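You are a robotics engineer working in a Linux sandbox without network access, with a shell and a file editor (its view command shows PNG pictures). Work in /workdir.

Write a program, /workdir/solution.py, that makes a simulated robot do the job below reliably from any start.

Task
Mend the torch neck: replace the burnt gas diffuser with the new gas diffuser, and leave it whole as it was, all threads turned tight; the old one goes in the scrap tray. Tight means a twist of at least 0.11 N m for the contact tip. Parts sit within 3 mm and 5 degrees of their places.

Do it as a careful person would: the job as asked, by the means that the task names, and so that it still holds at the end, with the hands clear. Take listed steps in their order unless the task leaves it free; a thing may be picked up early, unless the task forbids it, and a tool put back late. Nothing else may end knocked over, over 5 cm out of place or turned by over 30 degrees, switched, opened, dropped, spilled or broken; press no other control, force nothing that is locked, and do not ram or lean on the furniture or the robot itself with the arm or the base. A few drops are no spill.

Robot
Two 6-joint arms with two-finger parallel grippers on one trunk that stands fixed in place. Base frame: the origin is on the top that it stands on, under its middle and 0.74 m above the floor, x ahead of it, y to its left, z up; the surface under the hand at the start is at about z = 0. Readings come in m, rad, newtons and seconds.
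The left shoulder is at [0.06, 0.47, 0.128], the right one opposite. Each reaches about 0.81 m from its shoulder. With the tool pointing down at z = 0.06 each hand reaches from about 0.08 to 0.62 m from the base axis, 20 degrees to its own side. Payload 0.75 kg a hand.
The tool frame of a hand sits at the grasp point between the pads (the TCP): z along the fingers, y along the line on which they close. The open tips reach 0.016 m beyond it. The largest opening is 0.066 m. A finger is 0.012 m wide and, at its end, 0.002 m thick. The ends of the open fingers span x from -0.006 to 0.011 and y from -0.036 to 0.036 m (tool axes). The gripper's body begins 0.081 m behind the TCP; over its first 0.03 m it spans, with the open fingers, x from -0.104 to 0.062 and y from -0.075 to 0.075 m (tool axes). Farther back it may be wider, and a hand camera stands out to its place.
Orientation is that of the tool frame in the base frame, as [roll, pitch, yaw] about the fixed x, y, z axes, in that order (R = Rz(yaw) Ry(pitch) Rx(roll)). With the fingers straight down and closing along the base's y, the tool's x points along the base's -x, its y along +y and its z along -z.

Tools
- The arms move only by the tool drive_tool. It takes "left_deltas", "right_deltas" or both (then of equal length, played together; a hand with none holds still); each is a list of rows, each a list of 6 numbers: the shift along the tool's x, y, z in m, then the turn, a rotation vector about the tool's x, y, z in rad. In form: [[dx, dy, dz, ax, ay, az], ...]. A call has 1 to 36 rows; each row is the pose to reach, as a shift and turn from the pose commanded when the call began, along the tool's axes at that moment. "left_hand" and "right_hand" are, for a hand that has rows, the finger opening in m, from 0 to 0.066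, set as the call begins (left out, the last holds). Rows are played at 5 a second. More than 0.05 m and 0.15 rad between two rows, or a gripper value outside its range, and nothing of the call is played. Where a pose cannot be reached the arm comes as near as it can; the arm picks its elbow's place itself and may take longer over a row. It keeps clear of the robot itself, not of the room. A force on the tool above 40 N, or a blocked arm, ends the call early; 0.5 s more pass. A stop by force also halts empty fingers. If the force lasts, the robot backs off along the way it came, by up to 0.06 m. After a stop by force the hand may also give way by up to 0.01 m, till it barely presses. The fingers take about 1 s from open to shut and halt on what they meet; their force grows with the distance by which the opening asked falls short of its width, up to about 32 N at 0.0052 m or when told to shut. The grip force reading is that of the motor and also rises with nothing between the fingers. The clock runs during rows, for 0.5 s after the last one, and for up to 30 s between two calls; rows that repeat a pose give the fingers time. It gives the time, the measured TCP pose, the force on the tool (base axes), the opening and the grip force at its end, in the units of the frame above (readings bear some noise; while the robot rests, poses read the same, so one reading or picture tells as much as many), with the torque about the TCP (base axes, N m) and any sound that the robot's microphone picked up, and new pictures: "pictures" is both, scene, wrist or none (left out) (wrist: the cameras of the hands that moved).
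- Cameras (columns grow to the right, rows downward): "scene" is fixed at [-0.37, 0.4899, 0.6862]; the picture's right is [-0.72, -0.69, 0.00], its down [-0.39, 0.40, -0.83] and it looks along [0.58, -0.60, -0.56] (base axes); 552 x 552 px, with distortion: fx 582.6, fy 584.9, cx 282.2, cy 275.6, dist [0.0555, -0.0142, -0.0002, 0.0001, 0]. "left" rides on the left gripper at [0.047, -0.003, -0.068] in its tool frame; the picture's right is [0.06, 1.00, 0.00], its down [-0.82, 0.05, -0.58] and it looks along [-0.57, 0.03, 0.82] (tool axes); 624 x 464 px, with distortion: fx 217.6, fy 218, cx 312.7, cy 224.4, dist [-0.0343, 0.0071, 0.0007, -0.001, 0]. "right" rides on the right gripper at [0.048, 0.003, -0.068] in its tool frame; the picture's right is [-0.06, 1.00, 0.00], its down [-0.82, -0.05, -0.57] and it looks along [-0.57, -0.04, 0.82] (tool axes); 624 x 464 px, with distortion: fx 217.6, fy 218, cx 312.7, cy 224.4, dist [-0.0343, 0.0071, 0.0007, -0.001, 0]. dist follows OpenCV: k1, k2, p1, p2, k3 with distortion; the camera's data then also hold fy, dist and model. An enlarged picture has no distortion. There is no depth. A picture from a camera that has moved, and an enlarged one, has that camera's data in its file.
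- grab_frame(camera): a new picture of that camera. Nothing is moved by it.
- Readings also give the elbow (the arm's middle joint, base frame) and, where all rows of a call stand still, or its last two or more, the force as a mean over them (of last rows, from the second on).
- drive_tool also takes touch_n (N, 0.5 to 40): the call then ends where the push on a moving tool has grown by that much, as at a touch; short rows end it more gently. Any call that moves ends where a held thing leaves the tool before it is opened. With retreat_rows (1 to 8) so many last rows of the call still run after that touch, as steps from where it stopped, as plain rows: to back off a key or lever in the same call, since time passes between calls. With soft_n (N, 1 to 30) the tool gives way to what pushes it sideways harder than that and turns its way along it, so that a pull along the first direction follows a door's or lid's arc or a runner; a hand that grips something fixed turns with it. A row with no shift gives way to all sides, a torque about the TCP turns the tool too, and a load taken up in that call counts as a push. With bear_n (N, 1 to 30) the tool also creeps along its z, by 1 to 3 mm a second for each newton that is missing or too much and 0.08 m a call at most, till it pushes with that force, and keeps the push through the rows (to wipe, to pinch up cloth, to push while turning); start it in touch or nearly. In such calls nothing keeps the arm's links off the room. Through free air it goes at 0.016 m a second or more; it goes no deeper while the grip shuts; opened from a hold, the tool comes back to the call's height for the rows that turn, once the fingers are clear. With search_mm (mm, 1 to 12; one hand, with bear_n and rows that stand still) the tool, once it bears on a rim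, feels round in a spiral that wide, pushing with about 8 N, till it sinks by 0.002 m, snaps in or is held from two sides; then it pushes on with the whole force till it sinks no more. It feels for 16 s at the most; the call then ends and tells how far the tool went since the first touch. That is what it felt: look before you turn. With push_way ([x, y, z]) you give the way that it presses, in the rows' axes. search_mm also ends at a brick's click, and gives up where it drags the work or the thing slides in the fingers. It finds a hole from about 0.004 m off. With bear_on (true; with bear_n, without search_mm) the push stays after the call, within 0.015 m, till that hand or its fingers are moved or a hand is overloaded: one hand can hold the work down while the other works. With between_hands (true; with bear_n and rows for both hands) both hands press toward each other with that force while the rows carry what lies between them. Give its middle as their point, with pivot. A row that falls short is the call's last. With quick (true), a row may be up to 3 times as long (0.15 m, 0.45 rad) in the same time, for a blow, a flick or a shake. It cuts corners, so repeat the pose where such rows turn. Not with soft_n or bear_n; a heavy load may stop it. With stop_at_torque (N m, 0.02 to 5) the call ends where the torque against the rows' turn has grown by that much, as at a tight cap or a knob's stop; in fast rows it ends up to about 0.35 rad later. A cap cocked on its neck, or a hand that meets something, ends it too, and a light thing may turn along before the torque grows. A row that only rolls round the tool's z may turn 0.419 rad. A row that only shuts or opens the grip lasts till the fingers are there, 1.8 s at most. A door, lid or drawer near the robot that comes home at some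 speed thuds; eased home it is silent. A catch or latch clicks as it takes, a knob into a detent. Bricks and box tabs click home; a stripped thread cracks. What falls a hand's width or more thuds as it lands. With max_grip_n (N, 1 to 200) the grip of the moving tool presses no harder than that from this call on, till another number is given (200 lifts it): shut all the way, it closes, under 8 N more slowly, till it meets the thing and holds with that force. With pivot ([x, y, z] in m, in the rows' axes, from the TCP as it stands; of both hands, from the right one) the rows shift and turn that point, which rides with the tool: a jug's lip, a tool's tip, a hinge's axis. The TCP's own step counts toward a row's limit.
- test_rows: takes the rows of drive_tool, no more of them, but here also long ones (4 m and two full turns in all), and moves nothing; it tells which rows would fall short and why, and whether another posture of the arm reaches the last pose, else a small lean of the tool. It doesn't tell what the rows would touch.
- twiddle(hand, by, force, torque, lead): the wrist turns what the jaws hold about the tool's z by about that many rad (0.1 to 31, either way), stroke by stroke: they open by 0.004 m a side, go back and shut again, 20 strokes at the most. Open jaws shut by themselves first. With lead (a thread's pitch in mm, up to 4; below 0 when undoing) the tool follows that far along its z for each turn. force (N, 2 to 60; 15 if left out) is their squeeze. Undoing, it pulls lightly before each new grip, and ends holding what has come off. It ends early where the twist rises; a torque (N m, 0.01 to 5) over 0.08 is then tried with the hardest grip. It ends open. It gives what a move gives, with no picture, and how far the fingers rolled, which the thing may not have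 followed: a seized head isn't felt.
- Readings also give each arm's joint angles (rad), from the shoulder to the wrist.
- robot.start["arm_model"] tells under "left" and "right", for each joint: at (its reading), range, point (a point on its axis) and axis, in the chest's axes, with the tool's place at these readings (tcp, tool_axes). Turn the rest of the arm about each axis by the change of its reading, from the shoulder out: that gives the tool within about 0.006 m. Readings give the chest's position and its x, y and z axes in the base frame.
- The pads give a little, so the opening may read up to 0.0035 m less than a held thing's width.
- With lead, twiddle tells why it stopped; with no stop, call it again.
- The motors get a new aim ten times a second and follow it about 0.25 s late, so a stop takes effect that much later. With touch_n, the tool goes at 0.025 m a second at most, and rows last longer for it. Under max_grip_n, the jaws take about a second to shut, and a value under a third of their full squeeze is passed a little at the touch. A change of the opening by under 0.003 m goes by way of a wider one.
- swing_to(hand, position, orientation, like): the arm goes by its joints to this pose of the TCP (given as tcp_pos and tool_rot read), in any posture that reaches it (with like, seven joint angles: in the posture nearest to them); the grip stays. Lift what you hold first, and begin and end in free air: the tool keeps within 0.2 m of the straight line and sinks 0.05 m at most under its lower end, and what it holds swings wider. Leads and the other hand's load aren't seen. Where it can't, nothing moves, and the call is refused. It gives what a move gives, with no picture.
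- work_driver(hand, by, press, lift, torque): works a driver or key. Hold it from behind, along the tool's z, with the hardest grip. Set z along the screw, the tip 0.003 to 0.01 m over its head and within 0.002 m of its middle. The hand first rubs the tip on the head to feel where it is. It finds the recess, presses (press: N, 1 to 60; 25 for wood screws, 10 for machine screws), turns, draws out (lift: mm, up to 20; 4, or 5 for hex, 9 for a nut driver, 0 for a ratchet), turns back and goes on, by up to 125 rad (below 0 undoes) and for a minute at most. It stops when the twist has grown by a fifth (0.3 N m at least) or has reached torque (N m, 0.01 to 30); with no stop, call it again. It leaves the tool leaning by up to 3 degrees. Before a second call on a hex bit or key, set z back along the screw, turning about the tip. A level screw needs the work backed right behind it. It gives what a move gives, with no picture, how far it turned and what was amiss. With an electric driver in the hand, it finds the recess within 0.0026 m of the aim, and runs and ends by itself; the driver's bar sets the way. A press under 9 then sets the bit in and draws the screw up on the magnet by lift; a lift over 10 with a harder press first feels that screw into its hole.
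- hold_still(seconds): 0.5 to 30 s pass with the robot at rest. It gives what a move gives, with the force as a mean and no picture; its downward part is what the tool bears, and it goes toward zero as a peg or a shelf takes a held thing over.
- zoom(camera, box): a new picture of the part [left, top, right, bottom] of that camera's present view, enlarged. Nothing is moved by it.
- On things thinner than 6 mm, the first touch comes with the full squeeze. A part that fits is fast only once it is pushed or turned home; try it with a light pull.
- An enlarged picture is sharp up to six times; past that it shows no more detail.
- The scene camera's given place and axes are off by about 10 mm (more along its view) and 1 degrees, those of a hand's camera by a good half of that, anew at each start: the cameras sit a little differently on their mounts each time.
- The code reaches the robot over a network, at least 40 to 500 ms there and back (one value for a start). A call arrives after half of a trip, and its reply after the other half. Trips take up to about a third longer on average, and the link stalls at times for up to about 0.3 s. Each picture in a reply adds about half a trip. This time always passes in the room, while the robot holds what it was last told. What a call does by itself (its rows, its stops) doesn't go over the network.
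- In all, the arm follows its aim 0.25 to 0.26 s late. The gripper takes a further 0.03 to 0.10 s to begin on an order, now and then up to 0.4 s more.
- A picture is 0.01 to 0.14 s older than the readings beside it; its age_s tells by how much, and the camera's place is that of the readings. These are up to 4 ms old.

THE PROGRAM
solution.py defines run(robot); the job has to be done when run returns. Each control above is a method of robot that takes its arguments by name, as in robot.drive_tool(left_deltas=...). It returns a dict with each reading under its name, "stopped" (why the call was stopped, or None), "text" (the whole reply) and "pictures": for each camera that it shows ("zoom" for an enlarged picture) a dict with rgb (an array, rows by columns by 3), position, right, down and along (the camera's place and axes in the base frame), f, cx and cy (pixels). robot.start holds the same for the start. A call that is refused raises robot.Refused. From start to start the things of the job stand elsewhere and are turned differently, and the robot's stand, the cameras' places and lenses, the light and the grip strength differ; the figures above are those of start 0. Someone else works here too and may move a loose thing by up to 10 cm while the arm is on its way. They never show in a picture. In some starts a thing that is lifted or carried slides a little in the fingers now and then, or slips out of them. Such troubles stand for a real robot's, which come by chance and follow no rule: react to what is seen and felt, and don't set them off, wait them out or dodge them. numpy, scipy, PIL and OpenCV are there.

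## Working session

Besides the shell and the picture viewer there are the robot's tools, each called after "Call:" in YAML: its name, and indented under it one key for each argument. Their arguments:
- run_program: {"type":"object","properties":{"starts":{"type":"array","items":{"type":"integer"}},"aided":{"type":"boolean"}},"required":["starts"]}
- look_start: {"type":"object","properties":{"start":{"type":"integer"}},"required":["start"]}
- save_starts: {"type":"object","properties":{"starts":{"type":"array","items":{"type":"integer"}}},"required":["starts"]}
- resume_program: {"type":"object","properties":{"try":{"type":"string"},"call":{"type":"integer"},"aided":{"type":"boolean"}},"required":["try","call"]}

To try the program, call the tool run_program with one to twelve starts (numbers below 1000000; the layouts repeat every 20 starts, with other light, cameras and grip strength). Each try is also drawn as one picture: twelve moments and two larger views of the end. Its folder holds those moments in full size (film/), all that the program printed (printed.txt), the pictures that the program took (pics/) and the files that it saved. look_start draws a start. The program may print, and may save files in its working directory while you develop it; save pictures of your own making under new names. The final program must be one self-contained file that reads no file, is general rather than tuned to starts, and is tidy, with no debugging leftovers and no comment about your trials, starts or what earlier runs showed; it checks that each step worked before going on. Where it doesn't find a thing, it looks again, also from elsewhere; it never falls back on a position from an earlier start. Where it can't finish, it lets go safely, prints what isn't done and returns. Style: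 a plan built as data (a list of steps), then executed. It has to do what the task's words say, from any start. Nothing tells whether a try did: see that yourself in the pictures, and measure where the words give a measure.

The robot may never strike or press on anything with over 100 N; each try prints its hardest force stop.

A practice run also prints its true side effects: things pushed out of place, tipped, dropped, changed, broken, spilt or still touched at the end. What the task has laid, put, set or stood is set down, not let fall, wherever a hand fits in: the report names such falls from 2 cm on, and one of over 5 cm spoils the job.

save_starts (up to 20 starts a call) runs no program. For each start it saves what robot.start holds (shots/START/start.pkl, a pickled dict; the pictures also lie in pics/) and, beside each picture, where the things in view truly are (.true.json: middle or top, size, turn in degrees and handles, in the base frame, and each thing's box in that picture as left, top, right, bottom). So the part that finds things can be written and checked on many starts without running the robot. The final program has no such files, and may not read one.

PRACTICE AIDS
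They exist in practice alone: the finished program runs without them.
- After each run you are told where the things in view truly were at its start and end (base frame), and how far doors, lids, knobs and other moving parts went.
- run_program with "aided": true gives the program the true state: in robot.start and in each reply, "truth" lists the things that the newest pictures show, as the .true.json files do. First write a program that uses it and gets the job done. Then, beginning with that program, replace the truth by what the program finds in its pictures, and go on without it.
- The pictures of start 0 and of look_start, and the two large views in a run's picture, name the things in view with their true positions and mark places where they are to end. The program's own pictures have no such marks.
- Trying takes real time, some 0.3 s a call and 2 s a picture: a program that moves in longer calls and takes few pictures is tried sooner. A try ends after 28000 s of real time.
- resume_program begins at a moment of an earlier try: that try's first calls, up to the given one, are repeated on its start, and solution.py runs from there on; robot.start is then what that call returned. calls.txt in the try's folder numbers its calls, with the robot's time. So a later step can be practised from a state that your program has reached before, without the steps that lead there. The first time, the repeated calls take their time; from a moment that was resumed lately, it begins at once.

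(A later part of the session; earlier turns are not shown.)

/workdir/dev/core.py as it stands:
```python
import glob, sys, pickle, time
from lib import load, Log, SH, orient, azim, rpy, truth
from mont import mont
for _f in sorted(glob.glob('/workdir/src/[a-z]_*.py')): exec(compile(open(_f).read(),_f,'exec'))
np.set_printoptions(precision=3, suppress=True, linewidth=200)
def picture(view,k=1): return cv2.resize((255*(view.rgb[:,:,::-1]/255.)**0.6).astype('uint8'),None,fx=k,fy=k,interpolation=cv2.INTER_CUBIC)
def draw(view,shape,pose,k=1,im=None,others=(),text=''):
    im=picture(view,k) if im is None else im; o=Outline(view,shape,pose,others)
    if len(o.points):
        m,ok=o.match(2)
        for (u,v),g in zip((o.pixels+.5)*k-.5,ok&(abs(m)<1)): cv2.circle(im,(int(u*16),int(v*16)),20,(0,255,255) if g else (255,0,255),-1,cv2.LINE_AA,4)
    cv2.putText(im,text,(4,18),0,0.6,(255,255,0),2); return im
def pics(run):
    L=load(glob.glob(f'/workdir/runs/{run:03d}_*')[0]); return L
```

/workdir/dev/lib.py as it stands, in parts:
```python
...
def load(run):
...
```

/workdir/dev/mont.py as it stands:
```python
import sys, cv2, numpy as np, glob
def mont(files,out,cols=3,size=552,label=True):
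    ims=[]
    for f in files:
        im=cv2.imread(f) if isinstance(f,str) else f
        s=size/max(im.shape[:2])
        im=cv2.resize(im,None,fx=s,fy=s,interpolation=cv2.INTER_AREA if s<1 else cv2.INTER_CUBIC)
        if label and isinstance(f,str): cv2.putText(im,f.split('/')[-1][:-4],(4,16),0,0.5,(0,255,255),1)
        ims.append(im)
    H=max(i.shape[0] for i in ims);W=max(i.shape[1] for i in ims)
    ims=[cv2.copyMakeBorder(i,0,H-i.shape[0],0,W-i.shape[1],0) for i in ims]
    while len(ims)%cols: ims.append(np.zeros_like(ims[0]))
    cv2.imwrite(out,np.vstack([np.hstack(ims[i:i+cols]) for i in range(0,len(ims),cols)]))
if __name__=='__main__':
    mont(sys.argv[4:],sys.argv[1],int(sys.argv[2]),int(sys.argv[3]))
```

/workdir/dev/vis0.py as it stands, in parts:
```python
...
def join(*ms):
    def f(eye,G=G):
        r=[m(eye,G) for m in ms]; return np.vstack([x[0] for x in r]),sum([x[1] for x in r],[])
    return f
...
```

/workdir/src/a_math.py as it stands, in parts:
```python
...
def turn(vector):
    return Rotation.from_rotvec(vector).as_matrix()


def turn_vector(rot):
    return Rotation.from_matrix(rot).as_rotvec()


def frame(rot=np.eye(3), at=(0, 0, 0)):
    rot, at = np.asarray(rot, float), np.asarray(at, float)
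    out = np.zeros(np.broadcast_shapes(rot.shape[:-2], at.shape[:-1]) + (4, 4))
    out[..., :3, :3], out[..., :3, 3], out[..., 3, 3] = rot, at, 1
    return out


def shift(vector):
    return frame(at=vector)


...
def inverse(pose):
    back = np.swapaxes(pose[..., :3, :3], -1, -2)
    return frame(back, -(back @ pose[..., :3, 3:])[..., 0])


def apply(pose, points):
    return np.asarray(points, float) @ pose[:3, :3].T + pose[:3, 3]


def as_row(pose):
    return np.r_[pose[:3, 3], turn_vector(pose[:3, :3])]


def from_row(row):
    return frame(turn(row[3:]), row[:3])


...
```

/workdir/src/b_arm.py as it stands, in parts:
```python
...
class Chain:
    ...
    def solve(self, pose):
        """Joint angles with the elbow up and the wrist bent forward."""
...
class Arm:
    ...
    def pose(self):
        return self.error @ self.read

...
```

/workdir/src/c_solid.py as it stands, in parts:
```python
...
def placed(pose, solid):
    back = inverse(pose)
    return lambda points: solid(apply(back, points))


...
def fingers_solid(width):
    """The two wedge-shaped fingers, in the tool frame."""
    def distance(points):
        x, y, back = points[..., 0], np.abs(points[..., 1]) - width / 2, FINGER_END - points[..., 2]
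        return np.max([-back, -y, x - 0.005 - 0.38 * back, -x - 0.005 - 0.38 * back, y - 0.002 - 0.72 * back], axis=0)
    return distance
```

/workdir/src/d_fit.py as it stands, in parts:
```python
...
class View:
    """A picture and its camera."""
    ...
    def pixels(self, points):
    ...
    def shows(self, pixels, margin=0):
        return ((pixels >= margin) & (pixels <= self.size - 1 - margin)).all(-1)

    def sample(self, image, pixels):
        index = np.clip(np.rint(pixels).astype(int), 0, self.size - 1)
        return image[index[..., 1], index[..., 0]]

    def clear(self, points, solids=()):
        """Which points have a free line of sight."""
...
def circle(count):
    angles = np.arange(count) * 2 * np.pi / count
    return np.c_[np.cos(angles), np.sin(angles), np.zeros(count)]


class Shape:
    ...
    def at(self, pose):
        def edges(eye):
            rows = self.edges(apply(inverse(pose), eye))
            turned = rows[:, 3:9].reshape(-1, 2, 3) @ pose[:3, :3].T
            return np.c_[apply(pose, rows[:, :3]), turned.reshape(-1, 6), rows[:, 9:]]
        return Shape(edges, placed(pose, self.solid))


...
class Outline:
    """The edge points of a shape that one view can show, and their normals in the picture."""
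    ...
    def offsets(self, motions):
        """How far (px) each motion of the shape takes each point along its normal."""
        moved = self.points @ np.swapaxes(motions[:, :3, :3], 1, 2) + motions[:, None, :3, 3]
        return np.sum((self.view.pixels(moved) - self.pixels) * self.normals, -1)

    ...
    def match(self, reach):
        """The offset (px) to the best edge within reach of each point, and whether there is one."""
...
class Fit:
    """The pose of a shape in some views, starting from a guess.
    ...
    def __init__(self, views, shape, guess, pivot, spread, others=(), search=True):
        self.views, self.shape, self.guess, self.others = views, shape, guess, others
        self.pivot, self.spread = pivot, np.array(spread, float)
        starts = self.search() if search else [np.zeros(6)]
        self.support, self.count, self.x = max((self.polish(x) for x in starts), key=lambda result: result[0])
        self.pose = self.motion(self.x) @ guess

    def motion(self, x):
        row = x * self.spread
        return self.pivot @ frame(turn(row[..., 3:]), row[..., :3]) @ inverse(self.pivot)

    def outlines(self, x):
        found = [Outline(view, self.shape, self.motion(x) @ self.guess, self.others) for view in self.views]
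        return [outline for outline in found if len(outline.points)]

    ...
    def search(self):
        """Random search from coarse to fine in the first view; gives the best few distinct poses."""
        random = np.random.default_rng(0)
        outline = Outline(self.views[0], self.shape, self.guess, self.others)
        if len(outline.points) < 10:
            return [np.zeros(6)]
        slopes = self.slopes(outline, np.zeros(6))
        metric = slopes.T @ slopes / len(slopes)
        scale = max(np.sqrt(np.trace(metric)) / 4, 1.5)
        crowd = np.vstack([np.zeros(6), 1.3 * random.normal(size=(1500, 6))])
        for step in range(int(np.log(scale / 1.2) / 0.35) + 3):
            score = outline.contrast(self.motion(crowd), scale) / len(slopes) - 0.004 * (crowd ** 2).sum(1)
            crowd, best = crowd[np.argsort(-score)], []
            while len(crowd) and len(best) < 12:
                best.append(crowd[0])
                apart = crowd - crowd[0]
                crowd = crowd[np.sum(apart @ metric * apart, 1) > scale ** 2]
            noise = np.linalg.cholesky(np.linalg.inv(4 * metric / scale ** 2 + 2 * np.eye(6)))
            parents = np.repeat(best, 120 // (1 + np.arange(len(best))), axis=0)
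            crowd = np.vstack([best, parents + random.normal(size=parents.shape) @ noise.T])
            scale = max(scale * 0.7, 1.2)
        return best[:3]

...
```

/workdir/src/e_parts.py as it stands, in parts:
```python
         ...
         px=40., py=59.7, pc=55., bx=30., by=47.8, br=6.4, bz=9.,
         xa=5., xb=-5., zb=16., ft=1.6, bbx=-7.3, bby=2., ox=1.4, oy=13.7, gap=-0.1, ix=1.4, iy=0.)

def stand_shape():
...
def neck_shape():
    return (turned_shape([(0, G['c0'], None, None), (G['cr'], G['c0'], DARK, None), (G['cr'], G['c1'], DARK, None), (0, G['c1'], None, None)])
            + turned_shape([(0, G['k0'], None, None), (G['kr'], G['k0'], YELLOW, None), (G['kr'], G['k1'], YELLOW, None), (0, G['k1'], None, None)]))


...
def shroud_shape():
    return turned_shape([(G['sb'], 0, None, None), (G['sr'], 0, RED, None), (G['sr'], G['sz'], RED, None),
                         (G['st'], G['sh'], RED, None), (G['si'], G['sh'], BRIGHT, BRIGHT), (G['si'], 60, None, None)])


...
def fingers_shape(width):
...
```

Call:
run_program:
  starts: [10,11,12,13,14,15,16,17,18,19]
  aided: true

```text
start 10: the program ran to its end; ended at 25 s after 17 calls; force stops 0; side effects: none; picture: runs/018_start10/film.png
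truly, at the start (base frame, m): gas diffuser middle [0.151, -0.056, 0.012], turned 128.0 degrees; contact tip middle [0.24, -0.06, 0.187], turned -90.0 degrees; gas shroud middle [0.24, -0.06, 0.171], turned -90.0 degrees; scrap tray top [0.233, 0.162, 0.004], turned -70.0 degrees; leaflet middle [0.519, -0.108, 0.133], turned -86.0 degrees; tip block middle [0.071, -0.303, 0.01], turned -116.0 degrees
truly, at the end (base frame, m): gas diffuser middle [0.151, -0.056, 0.012], turned 128.0 degrees; gas shroud middle [0.24, -0.06, 0.171], turned -90.0 degrees; scrap tray top [0.233, 0.162, 0.004], turned -70.0 degrees; scrap tray middle [0.233, 0.162, 0.015], turned -70.0 degrees; tip block middle [0.071, -0.303, 0.01], turned -116.0 degrees

start 11: the program ran to its end; ended at 21 s after 17 calls; force stops 0; side effects: none; picture: runs/018_start11/film.png
truly, at the start (base frame, m): gas diffuser middle [0.234, -0.116, 0.012], turned 88.0 degrees; contact tip middle [0.24, -0.06, 0.187], turned -90.0 degrees; gas shroud middle [0.24, -0.06, 0.171], turned -90.0 degrees; scrap tray top [0.154, 0.193, 0.004], turned -86.0 degrees; leaflet middle [0.455, 0.042, 0.133], turned -73.0 degrees; tip block middle [0.181, -0.297, 0.01], turned -72.0 degrees
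truly, at the end (base frame, m): gas diffuser middle [0.234, -0.116, 0.012], turned 88.0 degrees; contact tip middle [0.24, -0.06, 0.187], turned -90.0 degrees; gas shroud middle [0.24, -0.06, 0.171], turned -90.0 degrees; scrap tray top [0.154, 0.193, 0.004], turned -86.0 degrees; scrap tray middle [0.154, 0.193, 0.015], turned -86.0 degrees; tip block middle [0.181, -0.297, 0.01], turned -72.0 degrees

start 12: the program ran to its end; ended at 24 s after 17 calls; force stops 0; side effects: none; picture: runs/018_start12/film.png
truly, at the start (base frame, m): gas diffuser middle [0.308, 0.083, 0.012], turned -104.0 degrees; contact tip middle [0.24, -0.06, 0.187], turned -90.0 degrees; gas shroud middle [0.24, -0.06, 0.171], turned -90.0 degrees; scrap tray top [0.112, 0.162, 0.004], turned -112.0 degrees; scrap tray middle [0.112, 0.162, 0.015], turned -112.0 degrees; clipboard middle [0.52, -0.5, 0.009], turned -86.0 degrees; leaflet middle [0.562, 0.042, 0.133], turned -86.0 degrees
truly, at the end (base frame, m): gas diffuser middle [0.308, 0.083, 0.012], turned -104.0 degrees; contact tip middle [0.24, -0.06, 0.187], turned -90.0 degrees; gas shroud middle [0.24, -0.06, 0.171], turned -90.0 degrees; scrap tray top [0.112, 0.162, 0.004], turned -112.0 degrees; scrap tray middle [0.112, 0.162, 0.015], turned -112.0 degrees; tip block middle [0.095, -0.18, 0.01], turned -82.0 degrees

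start 13: the program ran to its end; ended at 21 s after 17 calls; force stops 0; side effects: none; picture: runs/018_start13/film.png
truly, at the start (base frame, m): gas diffuser middle [0.125, -0.163, 0.012], turned 126.0 degrees; gas shroud middle [0.09, -0.01, 0.171], turned -90.0 degrees; scrap tray top [0.085, 0.235, 0.004], turned -77.0 degrees; clipboard middle [0.37, -0.45, 0.009], turned -86.0 degrees; leaflet middle [0.365, 0.009, 0.133], turned -83.0 degrees; scrap tray middle [0.085, 0.235, 0.015], turned -77.0 degrees
truly, at the end (base frame, m): gas diffuser middle [0.125, -0.163, 0.012], turned 126.0 degrees; contact tip middle [0.09, -0.01, 0.187], turned -90.0 degrees; gas shroud middle [0.09, -0.01, 0.171], turned -90.0 degrees; scrap tray top [0.085, 0.235, 0.004], turned -77.0 degrees; scrap tray middle [0.085, 0.235, 0.015], turned -77.0 degrees; tip block middle [-0.067, -0.142, 0.01], turned -56.0 degrees; leaflet middle [0.365, 0.009, 0.133], turned -83.0 degrees

start 14: the program ran to its end; ended at 26 s after 17 calls; force stops 0; side effects: none; picture: runs/018_start14/film.png
truly, at the start (base frame, m): gas diffuser middle [0.154, -0.02, 0.012], turned -147.0 degrees; contact tip middle [0.24, 0.04, 0.187], turned -90.0 degrees; gas shroud middle [0.24, 0.04, 0.171], turned -90.0 degrees; scrap tray top [0.187, 0.29, 0.004], turned -52.0 degrees; scrap tray middle [0.187, 0.29, 0.015], turned -52.0 degrees; leaflet middle [0.51, 0.142, 0.133], turned -79.0 degrees; clipboard middle [0.52, -0.4, 0.009], turned -86.0 degrees
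truly, at the end (base frame, m): gas diffuser middle [0.154, -0.02, 0.012], turned -147.0 degrees; contact tip middle [0.24, 0.04, 0.187], turned -90.0 degrees; gas shroud middle [0.24, 0.04, 0.171], turned -90.0 degrees; scrap tray top [0.187, 0.29, 0.004], turned -52.0 degrees; tip block middle [0.065, -0.104, 0.01], turned -81.0 degrees; scrap tray middle [0.187, 0.29, 0.015], turned -52.0 degrees

start 15: the program ran to its end; ended at 25 s after 17 calls; force stops 0; side effects: none; picture: runs/018_start15/film.png
truly, at the start (base frame, m): gas diffuser middle [0.187, -0.093, 0.012], turned -108.0 degrees; contact tip middle [0.24, -0.06, 0.187], turned -90.0 degrees; gas shroud middle [0.24, -0.06, 0.171], turned -90.0 degrees; scrap tray top [0.231, 0.16, 0.004], turned -120.0 degrees; clipboard middle [0.52, -0.5, 0.009], turned -86.0 degrees; tip block middle [0.09, -0.238, 0.01], turned -114.0 degrees; scrap tray middle [0.231, 0.16, 0.015], turned -120.0 degrees
truly, at the end (base frame, m): gas diffuser middle [0.187, -0.093, 0.012], turned -108.0 degrees; contact tip middle [0.24, -0.06, 0.187], turned -90.0 degrees; gas shroud middle [0.24, -0.06, 0.171], turned -90.0 degrees; scrap tray top [0.231, 0.16, 0.004], turned -120.0 degrees; tip block middle [0.09, -0.238, 0.01], turned -114.0 degrees; scrap tray middle [0.231, 0.16, 0.015], turned -120.0 degrees; leaflet middle [0.447, 0.066, 0.133], turned -85.0 degrees

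start 16: the program ran to its end; ended at 20 s after 17 calls; force stops 0; side effects: none; picture: runs/018_start16/film.png
truly, at the start (base frame, m): gas diffuser middle [0.036, -0.102, 0.012], turned 131.0 degrees; contact tip middle [0.14, -0.06, 0.187], turned -90.0 degrees; gas shroud middle [0.14, -0.06, 0.171], turned -90.0 degrees; scrap tray top [0.074, 0.194, 0.004], turned -84.0 degrees; leaflet middle [0.423, -0.022, 0.133], turned -97.0 degrees; tip block middle [0.069, -0.33, 0.01], turned -87.0 degrees
truly, at the end (base frame, m): gas diffuser middle [0.036, -0.102, 0.012], turned 131.0 degrees; contact tip middle [0.14, -0.06, 0.187], turned -90.0 degrees; gas shroud middle [0.14, -0.06, 0.171], turned -90.0 degrees; scrap tray top [0.074, 0.194, 0.004], turned -84.0 degrees; scrap tray middle [0.074, 0.194, 0.015], turned -84.0 degrees; tip block middle [0.069, -0.33, 0.01], turned -87.0 degrees; leaflet middle [0.423, -0.022, 0.133], turned -97.0 degrees

start 17: the program ran to its end; ended at 30 s after 17 calls; force stops 0; side effects: none; picture: runs/018_start17/film.png
truly, at the start (base frame, m): gas diffuser middle [0.163, -0.088, 0.012], turned -88.0 degrees; contact tip middle [0.24, 0.04, 0.187], turned -90.0 degrees; gas shroud middle [0.24, 0.04, 0.171], turned -90.0 degrees; scrap tray top [0.107, 0.151, 0.004], turned -123.0 degrees; leaflet middle [0.48, 0.093, 0.133], turned -106.0 degrees; scrap tray middle [0.107, 0.151, 0.015], turned -123.0 degrees; clipboard middle [0.52, -0.4, 0.009], turned -86.0 degrees; tip block middle [0.244, -0.206, 0.01], turned -98.0 degrees
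truly, at the end (base frame, m): gas diffuser middle [0.163, -0.088, 0.012], turned -88.0 degrees; contact tip middle [0.24, 0.04, 0.187], turned -90.0 degrees; gas shroud middle [0.24, 0.04, 0.171], turned -90.0 degrees; scrap tray top [0.107, 0.151, 0.004], turned -123.0 degrees; scrap tray middle [0.107, 0.151, 0.015], turned -123.0 degrees; tip block middle [0.244, -0.206, 0.01], turned -98.0 degrees

start 18: the program ran to its end; ended at 25 s after 17 calls; force stops 0; side effects: none; picture: runs/018_start18/film.png
truly, at the start (base frame, m): gas diffuser middle [0.089, -0.117, 0.012], turned -34.0 degrees; contact tip middle [0.14, -0.06, 0.187], turned -90.0 degrees; gas shroud middle [0.14, -0.06, 0.171], turned -90.0 degrees; scrap tray top [0.036, 0.158, 0.004], turned -83.0 degrees; leaflet middle [0.408, -0.048, 0.133], turned -106.0 degrees; tip block middle [0.081, -0.227, 0.01], turned -110.0 degrees
truly, at the end (base frame, m): gas diffuser middle [0.089, -0.117, 0.012], turned -34.0 degrees; contact tip middle [0.14, -0.06, 0.187], turned -90.0 degrees; gas shroud middle [0.14, -0.06, 0.171], turned -90.0 degrees; scrap tray top [0.036, 0.158, 0.004], turned -83.0 degrees; scrap tray middle [0.036, 0.158, 0.015], turned -83.0 degrees; tip block middle [0.081, -0.227, 0.01], turned -110.0 degrees; leaflet middle [0.408, -0.048, 0.133], turned -106.0 degrees

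start 19: the program ran to its end; ended at 25 s after 17 calls; force stops 0; side effects: none; picture: runs/018_start19/film.png
truly, at the start (base frame, m): gas diffuser middle [0.208, -0.043, 0.012], turned -83.0 degrees; gas shroud middle [0.34, -0.06, 0.171], turned -90.0 degrees; scrap tray top [0.206, 0.084, 0.004], turned -115.0 degrees; tip block middle [0.319, -0.275, 0.01], turned -81.0 degrees
truly, at the end (base frame, m): gas diffuser middle [0.208, -0.043, 0.012], turned -83.0 degrees; gas shroud middle [0.34, -0.06, 0.171], turned -90.0 degrees; scrap tray top [0.206, 0.084, 0.004], turned -115.0 degrees; scrap tray middle [0.206, 0.084, 0.015], turned -115.0 degrees; tip block middle [0.319, -0.275, 0.01], turned -81.0 degrees
```

```bash
cd /workdir/dev; cat > sv.py <<'E'
from core import *
import json
def survey_log(i): return load(f'/workdir/runs/{17+i//10:03d}_start{i}')
def truths(i,L):
    T={}
    for e in L:
        for t in e[3].get('truth',[]) or []:
            if 'centre' in t: T[t['name']]=t
    return T
if __name__=='__main__':
    TT={i:truths(i,survey_log(i)) for i in range(20)}; pickle.dump(TT,open('truths.pkl','wb'))
    print({i:[k for k in ('leaflet','tip block','scrap tray','gas diffuser') if k not in T] for i,T in TT.items()})
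    ims=[]
    for i in (0,5,9,13):
        ims+=[picture(View(list(e[3]['pictures'].values())[0])) for e in survey_log(i) if e[1]=='grab_frame'][:4]
    mont(ims,'a.png',4,400)
E
python sv.py
```

```text
{0: [], 1: [], 2: [], 3: [], 4: [], 5: [], 6: [], 7: [], 8: [], 9: [], 10: [], 11: [], 12: [], 13: [], 14: [], 15: [], 16: [], 17: [], 18: [], 19: []}
```

View /workdir/dev/a.png

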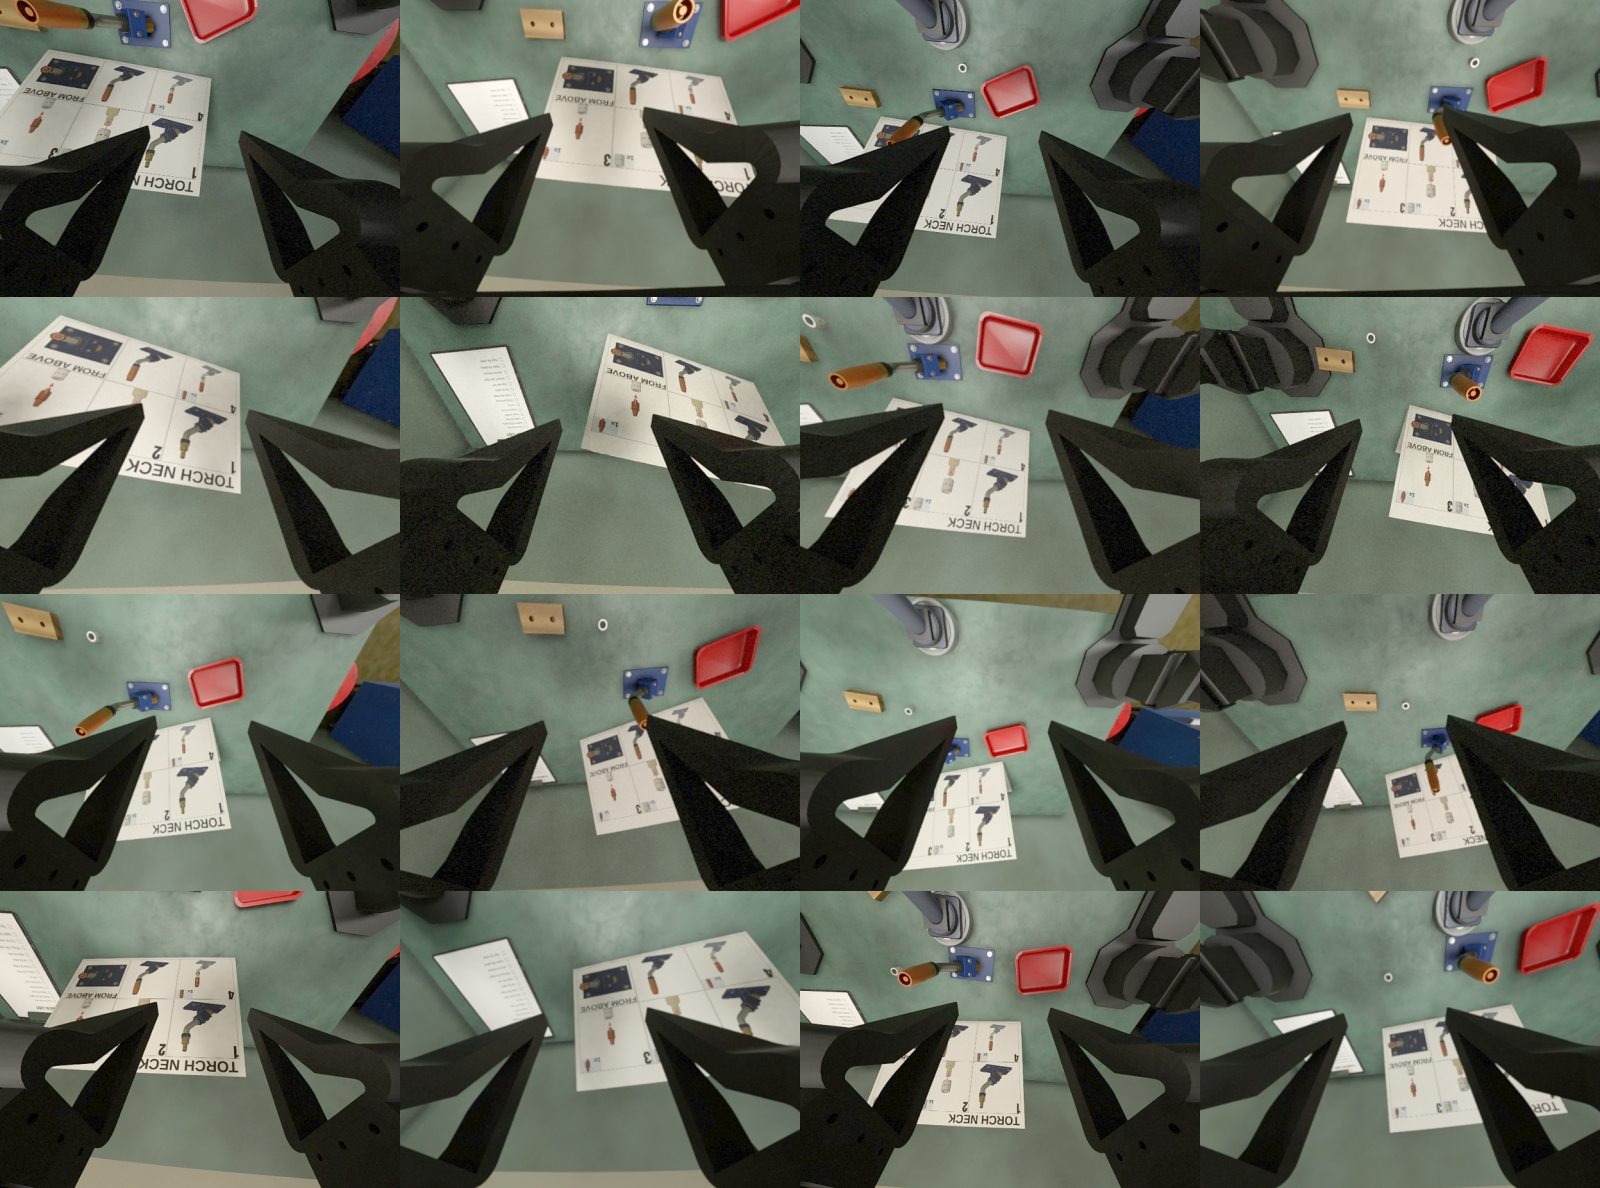

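```bash
cd /workdir/dev; cat > fb.py <<'E'
from sv import *
def finger_views(i):
    L=survey_log(i); out={}; st=L[0][3]
    for h in SH:
        tool=frame(rpy(st[h+'_tool_rot']),st[h+'_tcp_pos']); M=inverse(tool)@View(st['pictures'][h]).pose; vs=[]
        for e in L:
            if h+'_width' in e[3]: w=e[3][h+'_width']
            if e[1]=='zoom' and e[2]['camera']==h:
                z=View(e[3]['pictures']['zoom']); vs.append((z,w))
            if e[1]=='grab_frame' and e[2]['camera']==h: fr=View(e[3]['pictures'][h])
        for z,w in vs: z.turn=np.degrees(turn_vector(fr.pose[:3,:3].T@z.pose[:3,:3])); z.pose=M.copy()
        out[h]=vs
    return out
if __name__=='__main__':
    ims=[]
    for i in (1,7,12):
        for z,w in finger_views(i)['right']:
            f=Fit([z],fingers_shape(w),np.eye(4),z.pose,[.004]*3+[.012]*3); print(i,w,z.turn,z.f,z.centre,round(f.support,2),as_row(f.pose)*1e3); ims.append(draw(z,f.shape,f.pose))
    mont(ims,'a.png',3,520)
E
python fb.py
```

```text
1 0.05 [ 0.264  0.055 -0.066] [738.3 738.3] [313.8 261.7] 0.74 [  5.187   0.247  -5.315  10.64   -1.062 -12.339]
1 0.012 [-0.006 -0.149  0.256] [738.3 738.3] [313.8 261.7] 0.88 [  4.898   0.269  -4.537  11.352  -3.067 -11.512]
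7 0.0502 [ 0.233  0.071 -0.096] [738.3 738.3] [313.8 261.7] 0.8 [ 9.582  2.725  1.758 -1.523  2.759  1.103]
7 0.0119 [ 0.019  0.114 -0.112] [738.3 738.3] [313.8 261.7] 0.69 [ 9.966  2.771  1.13  -0.341  0.254  2.923]
12 0.0499 [ 0.006 -0.042 -0.065] [738.3 738.3] [313.8 261.7] 0.82 [ 9.343 -4.355 -8.725 -1.402  0.71   1.927]
12 0.0121 [ 0.362 -0.005 -0.094] [738.3 738.3] [313.8 261.7] 0.81 [ 8.638 -4.51  -6.953 -0.294  2.254  2.574]
```

View /workdir/dev/a.png

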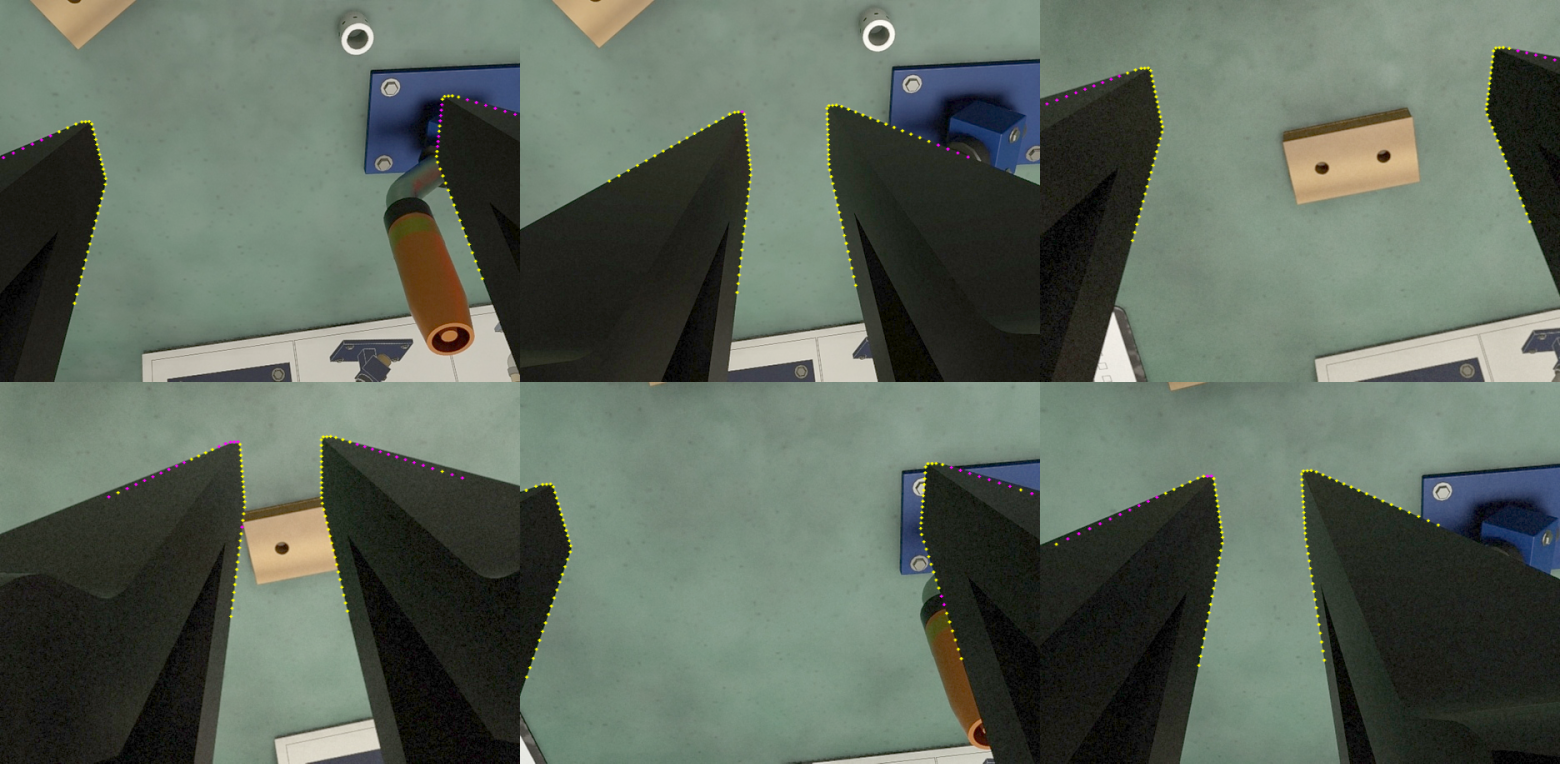

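```bash
cd /workdir/dev; cat > ba2.py <<'E'
from core import *
import core
def bundle(groups,keys,rounds=5,sig=3.0,verbose=True,reaches=None):
    """groups: dict(items=[(view,make_shape,others)],pose,pivot,spread,guess)"""
    G0=dict(G)
    for g in groups: g.setdefault('guess',g['pose'])
    for rd in range(rounds):
        reach=(reaches or [6,4,3,2,2,2,2,2])[rd]; D=[]
        for g in groups:
            rows=[]
            for v,mk,oth in g['items']:
                o=Outline(v,mk(),g['pose'],oth)
                if not len(o.points): continue
                m,ok=o.match(reach*(1 if v.f[0]>400 else 0.7))
                Jx=o.offsets(np.array([g['pivot']@from_row(1e-3*np.array(g['spread'])*e)@inverse(g['pivot']) for e in np.eye(6)])).T/1e-3; Jg=[]
                for k in keys:
                    for d in (1e-4,-1e-4):
                        G[k]+=d; o2=Outline(v,mk(),g['pose'],oth); G[k]-=d
                        if len(o2.points)==len(o.points): break
                    Jg.append(((o2.pixels-o.pixels)*o.normals).sum(1)/d if len(o2.points)==len(o.points) else 0*m)
                rows.append(np.c_[m,Jx,np.array(Jg).T][ok])
            sp=np.array(g['spread']); x0=as_row(inverse(g['pivot'])@g['pose']@inverse(g['guess'])@g['pivot'])/np.where(sp>0,sp,1e9)
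            D.append((np.vstack(rows),x0))
        dx=np.zeros((len(D),6)); dg=np.zeros(len(keys)); g0=np.array([G[k]-G0[k] for k in keys])
        for s in np.geomspace(reach,0.6,7):
            S=np.eye(len(keys))/sig**2; b=-g0/sig**2; keep=[]
            for (A,x0),x in zip(D,dx):
                m,Jx,Jg=A[:,0],A[:,1:7],A[:,7:]; r=m-Jx@x-Jg@dg; w=0.5/(1+(r/s)**2)**2/max(s,1)**2
                Hxx=np.linalg.inv(Jx.T@(Jx*w[:,None])+np.eye(6)); Hxg=Jx.T@(Jg*w[:,None]); bx=Jx.T@(w*m)-x0
                S+=Jg.T@(Jg*w[:,None])-Hxg.T@Hxx@Hxg; b+=Jg.T@(w*m)-Hxg.T@Hxx@bx; keep.append((Hxx,Hxg,bx))
            dg=np.linalg.solve(S,b); dx=np.array([H@(bx-Hg@dg) for H,Hg,bx in keep])
        r=np.concatenate([A[:,0]-A[:,1:7]@x-A[:,7:]@dg for (A,_),x in zip(D,dx)])
        for k,d in zip(keys,dg): G[k]+=d
        for g,x in zip(groups,dx): g['pose']=g['pivot']@from_row(x*g['spread'])@inverse(g['pivot'])@g['pose']
        if verbose: print(rd,'med',np.median(abs(r)).round(3),'in',(abs(r)<1).mean().round(3))
    print(', '.join(f"{k}={G[k]:.2f}" for k in keys)); print('sd',np.sqrt(np.diag(np.linalg.inv(S))).round(2))
E
cat > t.py <<'E'
from fb import *
from ba2 import bundle
groups=[]
for i in range(20):
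    for h,vs in finger_views(i).items():
        z,w=vs[1]; f=Fit([z],fingers_shape(w),np.eye(4),z.pose,[.005]*3+[.012]*3); z0,w0=vs[0]; f=Fit([z0],fingers_shape(w0),f.pose,z.pose,[.002]*3+[.01]*3)
        groups.append(dict(items=[(z,(lambda w=w:fingers_shape(w)),()) for z,w in vs],pose=f.pose,guess=np.eye(4),pivot=z.pose,spread=[.004]*3+[.01]*3))
bundle(groups,['xa','xb','zb','ft','bbx','bby','ox','oy','gap'],8,sig=10)
A=np.array([as_row(g['pose']) for g in groups])*1e3; print(A.mean(0),A.std(0)); print(A[:8])
pickle.dump([g['pose'] for g in groups],open('mounts.pkl','wb'))
mont([draw(g['items'][k][0],g['items'][k][1](),g['pose']) for g in (groups[3],groups[15],groups[24]) for k in (0,1)],'a.png',3,420)
E
python t.py
```

```text
0 med 0.237 in 0.968
1 med 0.233 in 0.97
2 med 0.223 in 0.973
3 med 0.224 in 0.976
4 med 0.224 in 0.975
5 med 0.223 in 0.975
6 med 0.223 in 0.975
7 med 0.223 in 0.975
xa=9.02, xb=-1.00, zb=16.04, ft=1.60, bbx=-6.91, bby=1.92, ox=3.87, oy=9.15, gap=-0.17
sd [0.64 0.64 0.08 0.04 0.09 0.03 0.07 0.14 0.02]
[ 0.038 -0.534  0.026  0.714  0.03  -0.372] [4.535 3.161 5.713 5.111 3.623 5.129]
[[-10.522  -3.279   3.408   1.885  -3.191   0.862]
 [  3.382  -2.31    8.185   6.018   1.603  -1.566]
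 [ -4.206  -1.229  -0.518  17.044  -3.372  -4.685]
 [  1.155   0.352  -5.385  13.472   0.055 -11.379]
 [  0.501  -4.009   1.298   1.825   8.593   5.166]
 [ -0.541   0.537   0.173  -2.371  -0.858   8.413]
 [ -5.627  -0.996  16.199  -1.501   6.034   9.882]
 [  1.656   2.222  -0.914  -3.389   0.803  -0.077]]
```

```bash
cd /workdir/src; python - <<'E'
s=open('e_parts.py').read()
s=s.replace("xa=5., xb=-5., zb=16., ft=1.6, bbx=-7.3, bby=2., ox=1.4, oy=13.7, gap=-0.1, ix=1.4, iy=0.","xa=9., xb=-1., zb=16.04, ft=1.6, bbx=-6.91, bby=1.92, ox=3.87, oy=9.15, gap=-0.17")
open('e_parts.py','w').write(s)
s=open('c_solid.py').read()
s=s.replace("[-back, -y, x - 0.005 - 0.38 * back, -x - 0.005 - 0.38 * back, y - 0.002 - 0.72 * back]","[-back, -y, x - 0.0092 - 0.2 * back, -x - 0.0012 - 0.36 * back, y - 0.002 - 0.55 * back]")
open('c_solid.py','w').write(s)
s=open('d_fit.py').read()
s=s.replace("""        self.views, self.shape, self.guess, self.others = views, shape, guess, others
""","""        self.views, self.guess, self.others = views, guess, others
        self.shapes = shape if isinstance(shape, list) else [shape] * len(views)
""")
s=s.replace("[Outline(view, self.shape, self.motion(x) @ self.guess, self.others) for view in self.views]","[Outline(view, shape, self.motion(x) @ self.guess, self.others)\n                 for view, shape in zip(self.views, self.shapes)]")
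s=s.replace("Outline(self.views[0], self.shape, self.guess","Outline(self.views[0], self.shapes[0], self.guess")
open('d_fit.py','w').write(s)
E
cd ../dev; cat > t.py <<'E'
from fb import *
TT=pickle.load(open('truths.pkl','rb')); MM=pickle.load(open('mounts.pkl','rb')); shape=stand_shape()+neck_shape()+shroud_shape().at(shift(Z*0.132))
C={}; errs=[]; corr={}; dm=[]
for i in range(20):
    L=survey_log(i); st=L[0][3]; T=shift(np.array(TT[i]['gas shroud']['centre'])*[1,1,0]); FV=finger_views(i)
    for k,h in enumerate(SH):
        vs=FV[h]; f=Fit([z for z,w in vs][::-1],[fingers_shape(w) for z,w in vs][::-1],np.eye(4),vs[0][0].pose,[.006]*3+[.008]*3); dm.append(np.r_[as_row(inverse(f.pose)@MM[2*i+k])*1e3,f.support])
    for n,e in enumerate([e for e in L if e[1]=='grab_frame'][:4]):
        h=e[2]['camera']; v=View(e[3]['pictures'][h]); M=FV[h][0][0].pose; tool=v.pose@inverse(M); v.pose=tool@inverse(MM[2*i+(h=='right')])@M; v.screen=[placed(tool,fingers_solid(0.064))]
        f=Fit([v],shape,T,v.pose,[.008]*3+[.03]*3)
        if f.count<150 or f.support<0.5: continue
        true=T@inverse(f.pose)@tool; errs.append(np.r_[i,n,f.support,f.count,(true[:3,3]-tool[:3,3])*1e3,np.degrees(turn_vector(true[:3,:3]@tool[:3,:3].T))])
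        v.pose=T@inverse(f.pose)@v.pose; v.screen=[placed(true,fingers_solid(0.06))]; corr[i,n]=v.pose
        lg=np.log(v.rgb+5); F=np.dstack([lg[...,0]-lg[...,1],lg[...,2]-lg[...,1],lg[...,1]]); m=(F[...,0]+F[...,1]<-0.2)&(F[...,2]>3.3)&(F[...,0]<-0.1); tab=np.median(F[:230][m[:230]],0); C.setdefault('tab',[]).append(tab); F=F-tab
        P=lambda nm:frame(turn(Z*np.radians(TT[i][nm]['yaw'])),np.array(TT[i][nm]['centre'])*[1,1,0]); g=np.array([[a,b,0] for a in np.linspace(-1,1,7) for b in np.linspace(-1,1,7)])
        S={'plate':apply(T,g*[.02,.055,0]+[0,.055,.008]),'tray':apply(P('scrap tray'),g*[.05,.035,0]+[0,0,.015]),'block':apply(P('tip block'),g*[.04,.02,0]+[0,0,.02]),'ring':apply(P('gas diffuser'),circle(12)*.0082+[0,0,.024]),'hole':apply(P('gas diffuser'),circle(4)*.002+[0,0,.024]),
           'table':apply(P('gas diffuser'),circle(12)*.03),'shroud':apply(T,np.outer(np.linspace(.16,.2,6),Z)),'leaf':apply(P('leaflet'),g*[.19,0,0]+[0,-0.09,0.012])}
        for k,p in S.items():
            uv=v.pixels(p); ok=v.shows(uv)&v.clear(p)
            if ok.mean()>0.7: C.setdefault(k,[]).append(np.median(v.sample(F,uv[ok]),0))
dm=np.array(dm); print('mount refit',dm.std(0),abs(dm).max(0),dm[:,6].min())
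errs=np.array(errs); print(len(errs),errs[:,2:].mean(0),errs[:,2:].std(0),abs(errs[:,4:]).max(0)); print(errs[:14].round(1))
for k,v in C.items(): print(k,len(v),np.percentile(v,[0,10,50,90,100],axis=0).T.round(2).tolist())
pickle.dump(corr,open('corr.pkl','wb'))
E
python t.py
```

```text
mount refit [0.005 0.007 0.009 0.439 0.51  0.325 0.047] [0.03  0.017 0.039 1.082 1.552 0.735 0.943] 0.753830233952128
53 [  0.764 223.434   0.815   1.111   1.519   0.131  -0.239   0.557] [ 0.043 25.684  4.32   5.73   2.287  1.509  1.88   1.533] [12.565 11.744  6.611  3.596  4.06   5.586]
[[  0.    0.    0.8 199.    1.6  -6.6  -1.5  -0.6  -3.    0.9]
 [  0.    1.    0.7 208.    3.4  -1.9   0.2  -3.6  -1.1   3.4]
 [  0.    2.    0.8 181.    2.7  -9.9   0.6  -1.4  -2.1   0.2]
 [  0.    3.    0.8 163.   11.   -2.2   1.5  -2.2  -1.8   3.1]
 [  1.    0.    0.8 244.   -0.6   4.3  -0.    0.1   1.2  -0.1]
 [  1.    1.    0.8 243.    0.5   2.7  -2.4  -0.6  -1.    1.5]
 [  1.    3.    0.8 226.   -0.7   4.2   0.1  -0.4  -1.1   1.1]
 [  2.    0.    0.7 237.    0.6  -1.3   3.3  -0.9   0.8   2. ]
 [  2.    1.    0.7 237.    0.   -0.5   4.7  -0.3   1.4   2.6]
 [  2.    3.    0.8 177.   -8.3   1.    1.4   0.1   0.8   1.2]
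 [  3.    0.    0.8 245.    4.3   1.4  -1.6   2.   -2.8   1.4]
 [  3.    1.    0.7 240.   -3.8   8.9   5.    2.6   0.5   1.9]
 [  3.    3.    0.8 229.  -12.6   9.    3.8   2.4   1.6   1.9]
 [  4.    0.    0.8 164.    1.3  -9.9  -0.7  -1.   -2.    1. ]]
tab 53 [[-0.25, -0.23, -0.2, -0.18, -0.16], [-0.22, -0.22, -0.2, -0.18, -0.17], [4.32, 4.41, 4.52, 4.77, 4.89]]
plate 48 [[-0.22, -0.08, 0.02, 0.11, 0.15], [0.36, 0.46, 0.58, 0.75, 0.82], [-1.36, -1.01, -0.83, -0.66, -0.56]]
block 31 [[0.39, 0.45, 0.48, 0.51, 0.58], [-0.48, -0.43, -0.31, -0.24, -0.06], [-0.17, 0.0, 0.15, 0.25, 0.52]]
shroud 50 [[0.74, 0.85, 0.99, 1.12, 1.3], [-1.26, -1.09, -0.91, -0.7, -0.44], [-1.22, -1.18, -1.1, -1.0, -0.79]]
leaf 39 [[0.2, 0.22, 0.24, 0.25, 0.26], [0.07, 0.07, 0.08, 0.1, 0.11], [0.48, 0.54, 0.62, 0.68, 0.71]]
tray 38 [[0.59, 0.76, 1.47, 2.1, 2.34], [0.03, 0.08, 0.12, 0.13, 0.14], [-1.78, -1.28, -0.74, 0.02, 0.3]]
ring 44 [[0.05, 0.17, 0.2, 0.22, 0.99], [-0.9, 0.09, 0.14, 0.17, 0.2], [-1.12, 0.44, 0.78, 0.99, 1.11]]
hole 44 [[-0.03, 0.13, 0.2, 0.27, 0.98], [-0.91, -0.11, -0.0, 0.06, 0.08], [-1.31, -0.99, -0.62, -0.33, 0.22]]
table 41 [[-0.06, 0.0, 0.02, 0.06, 0.13], [-0.05, -0.01, 0.02, 0.05, 0.25], [-0.27, -0.08, 0.13, 0.24, 0.33]]
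```

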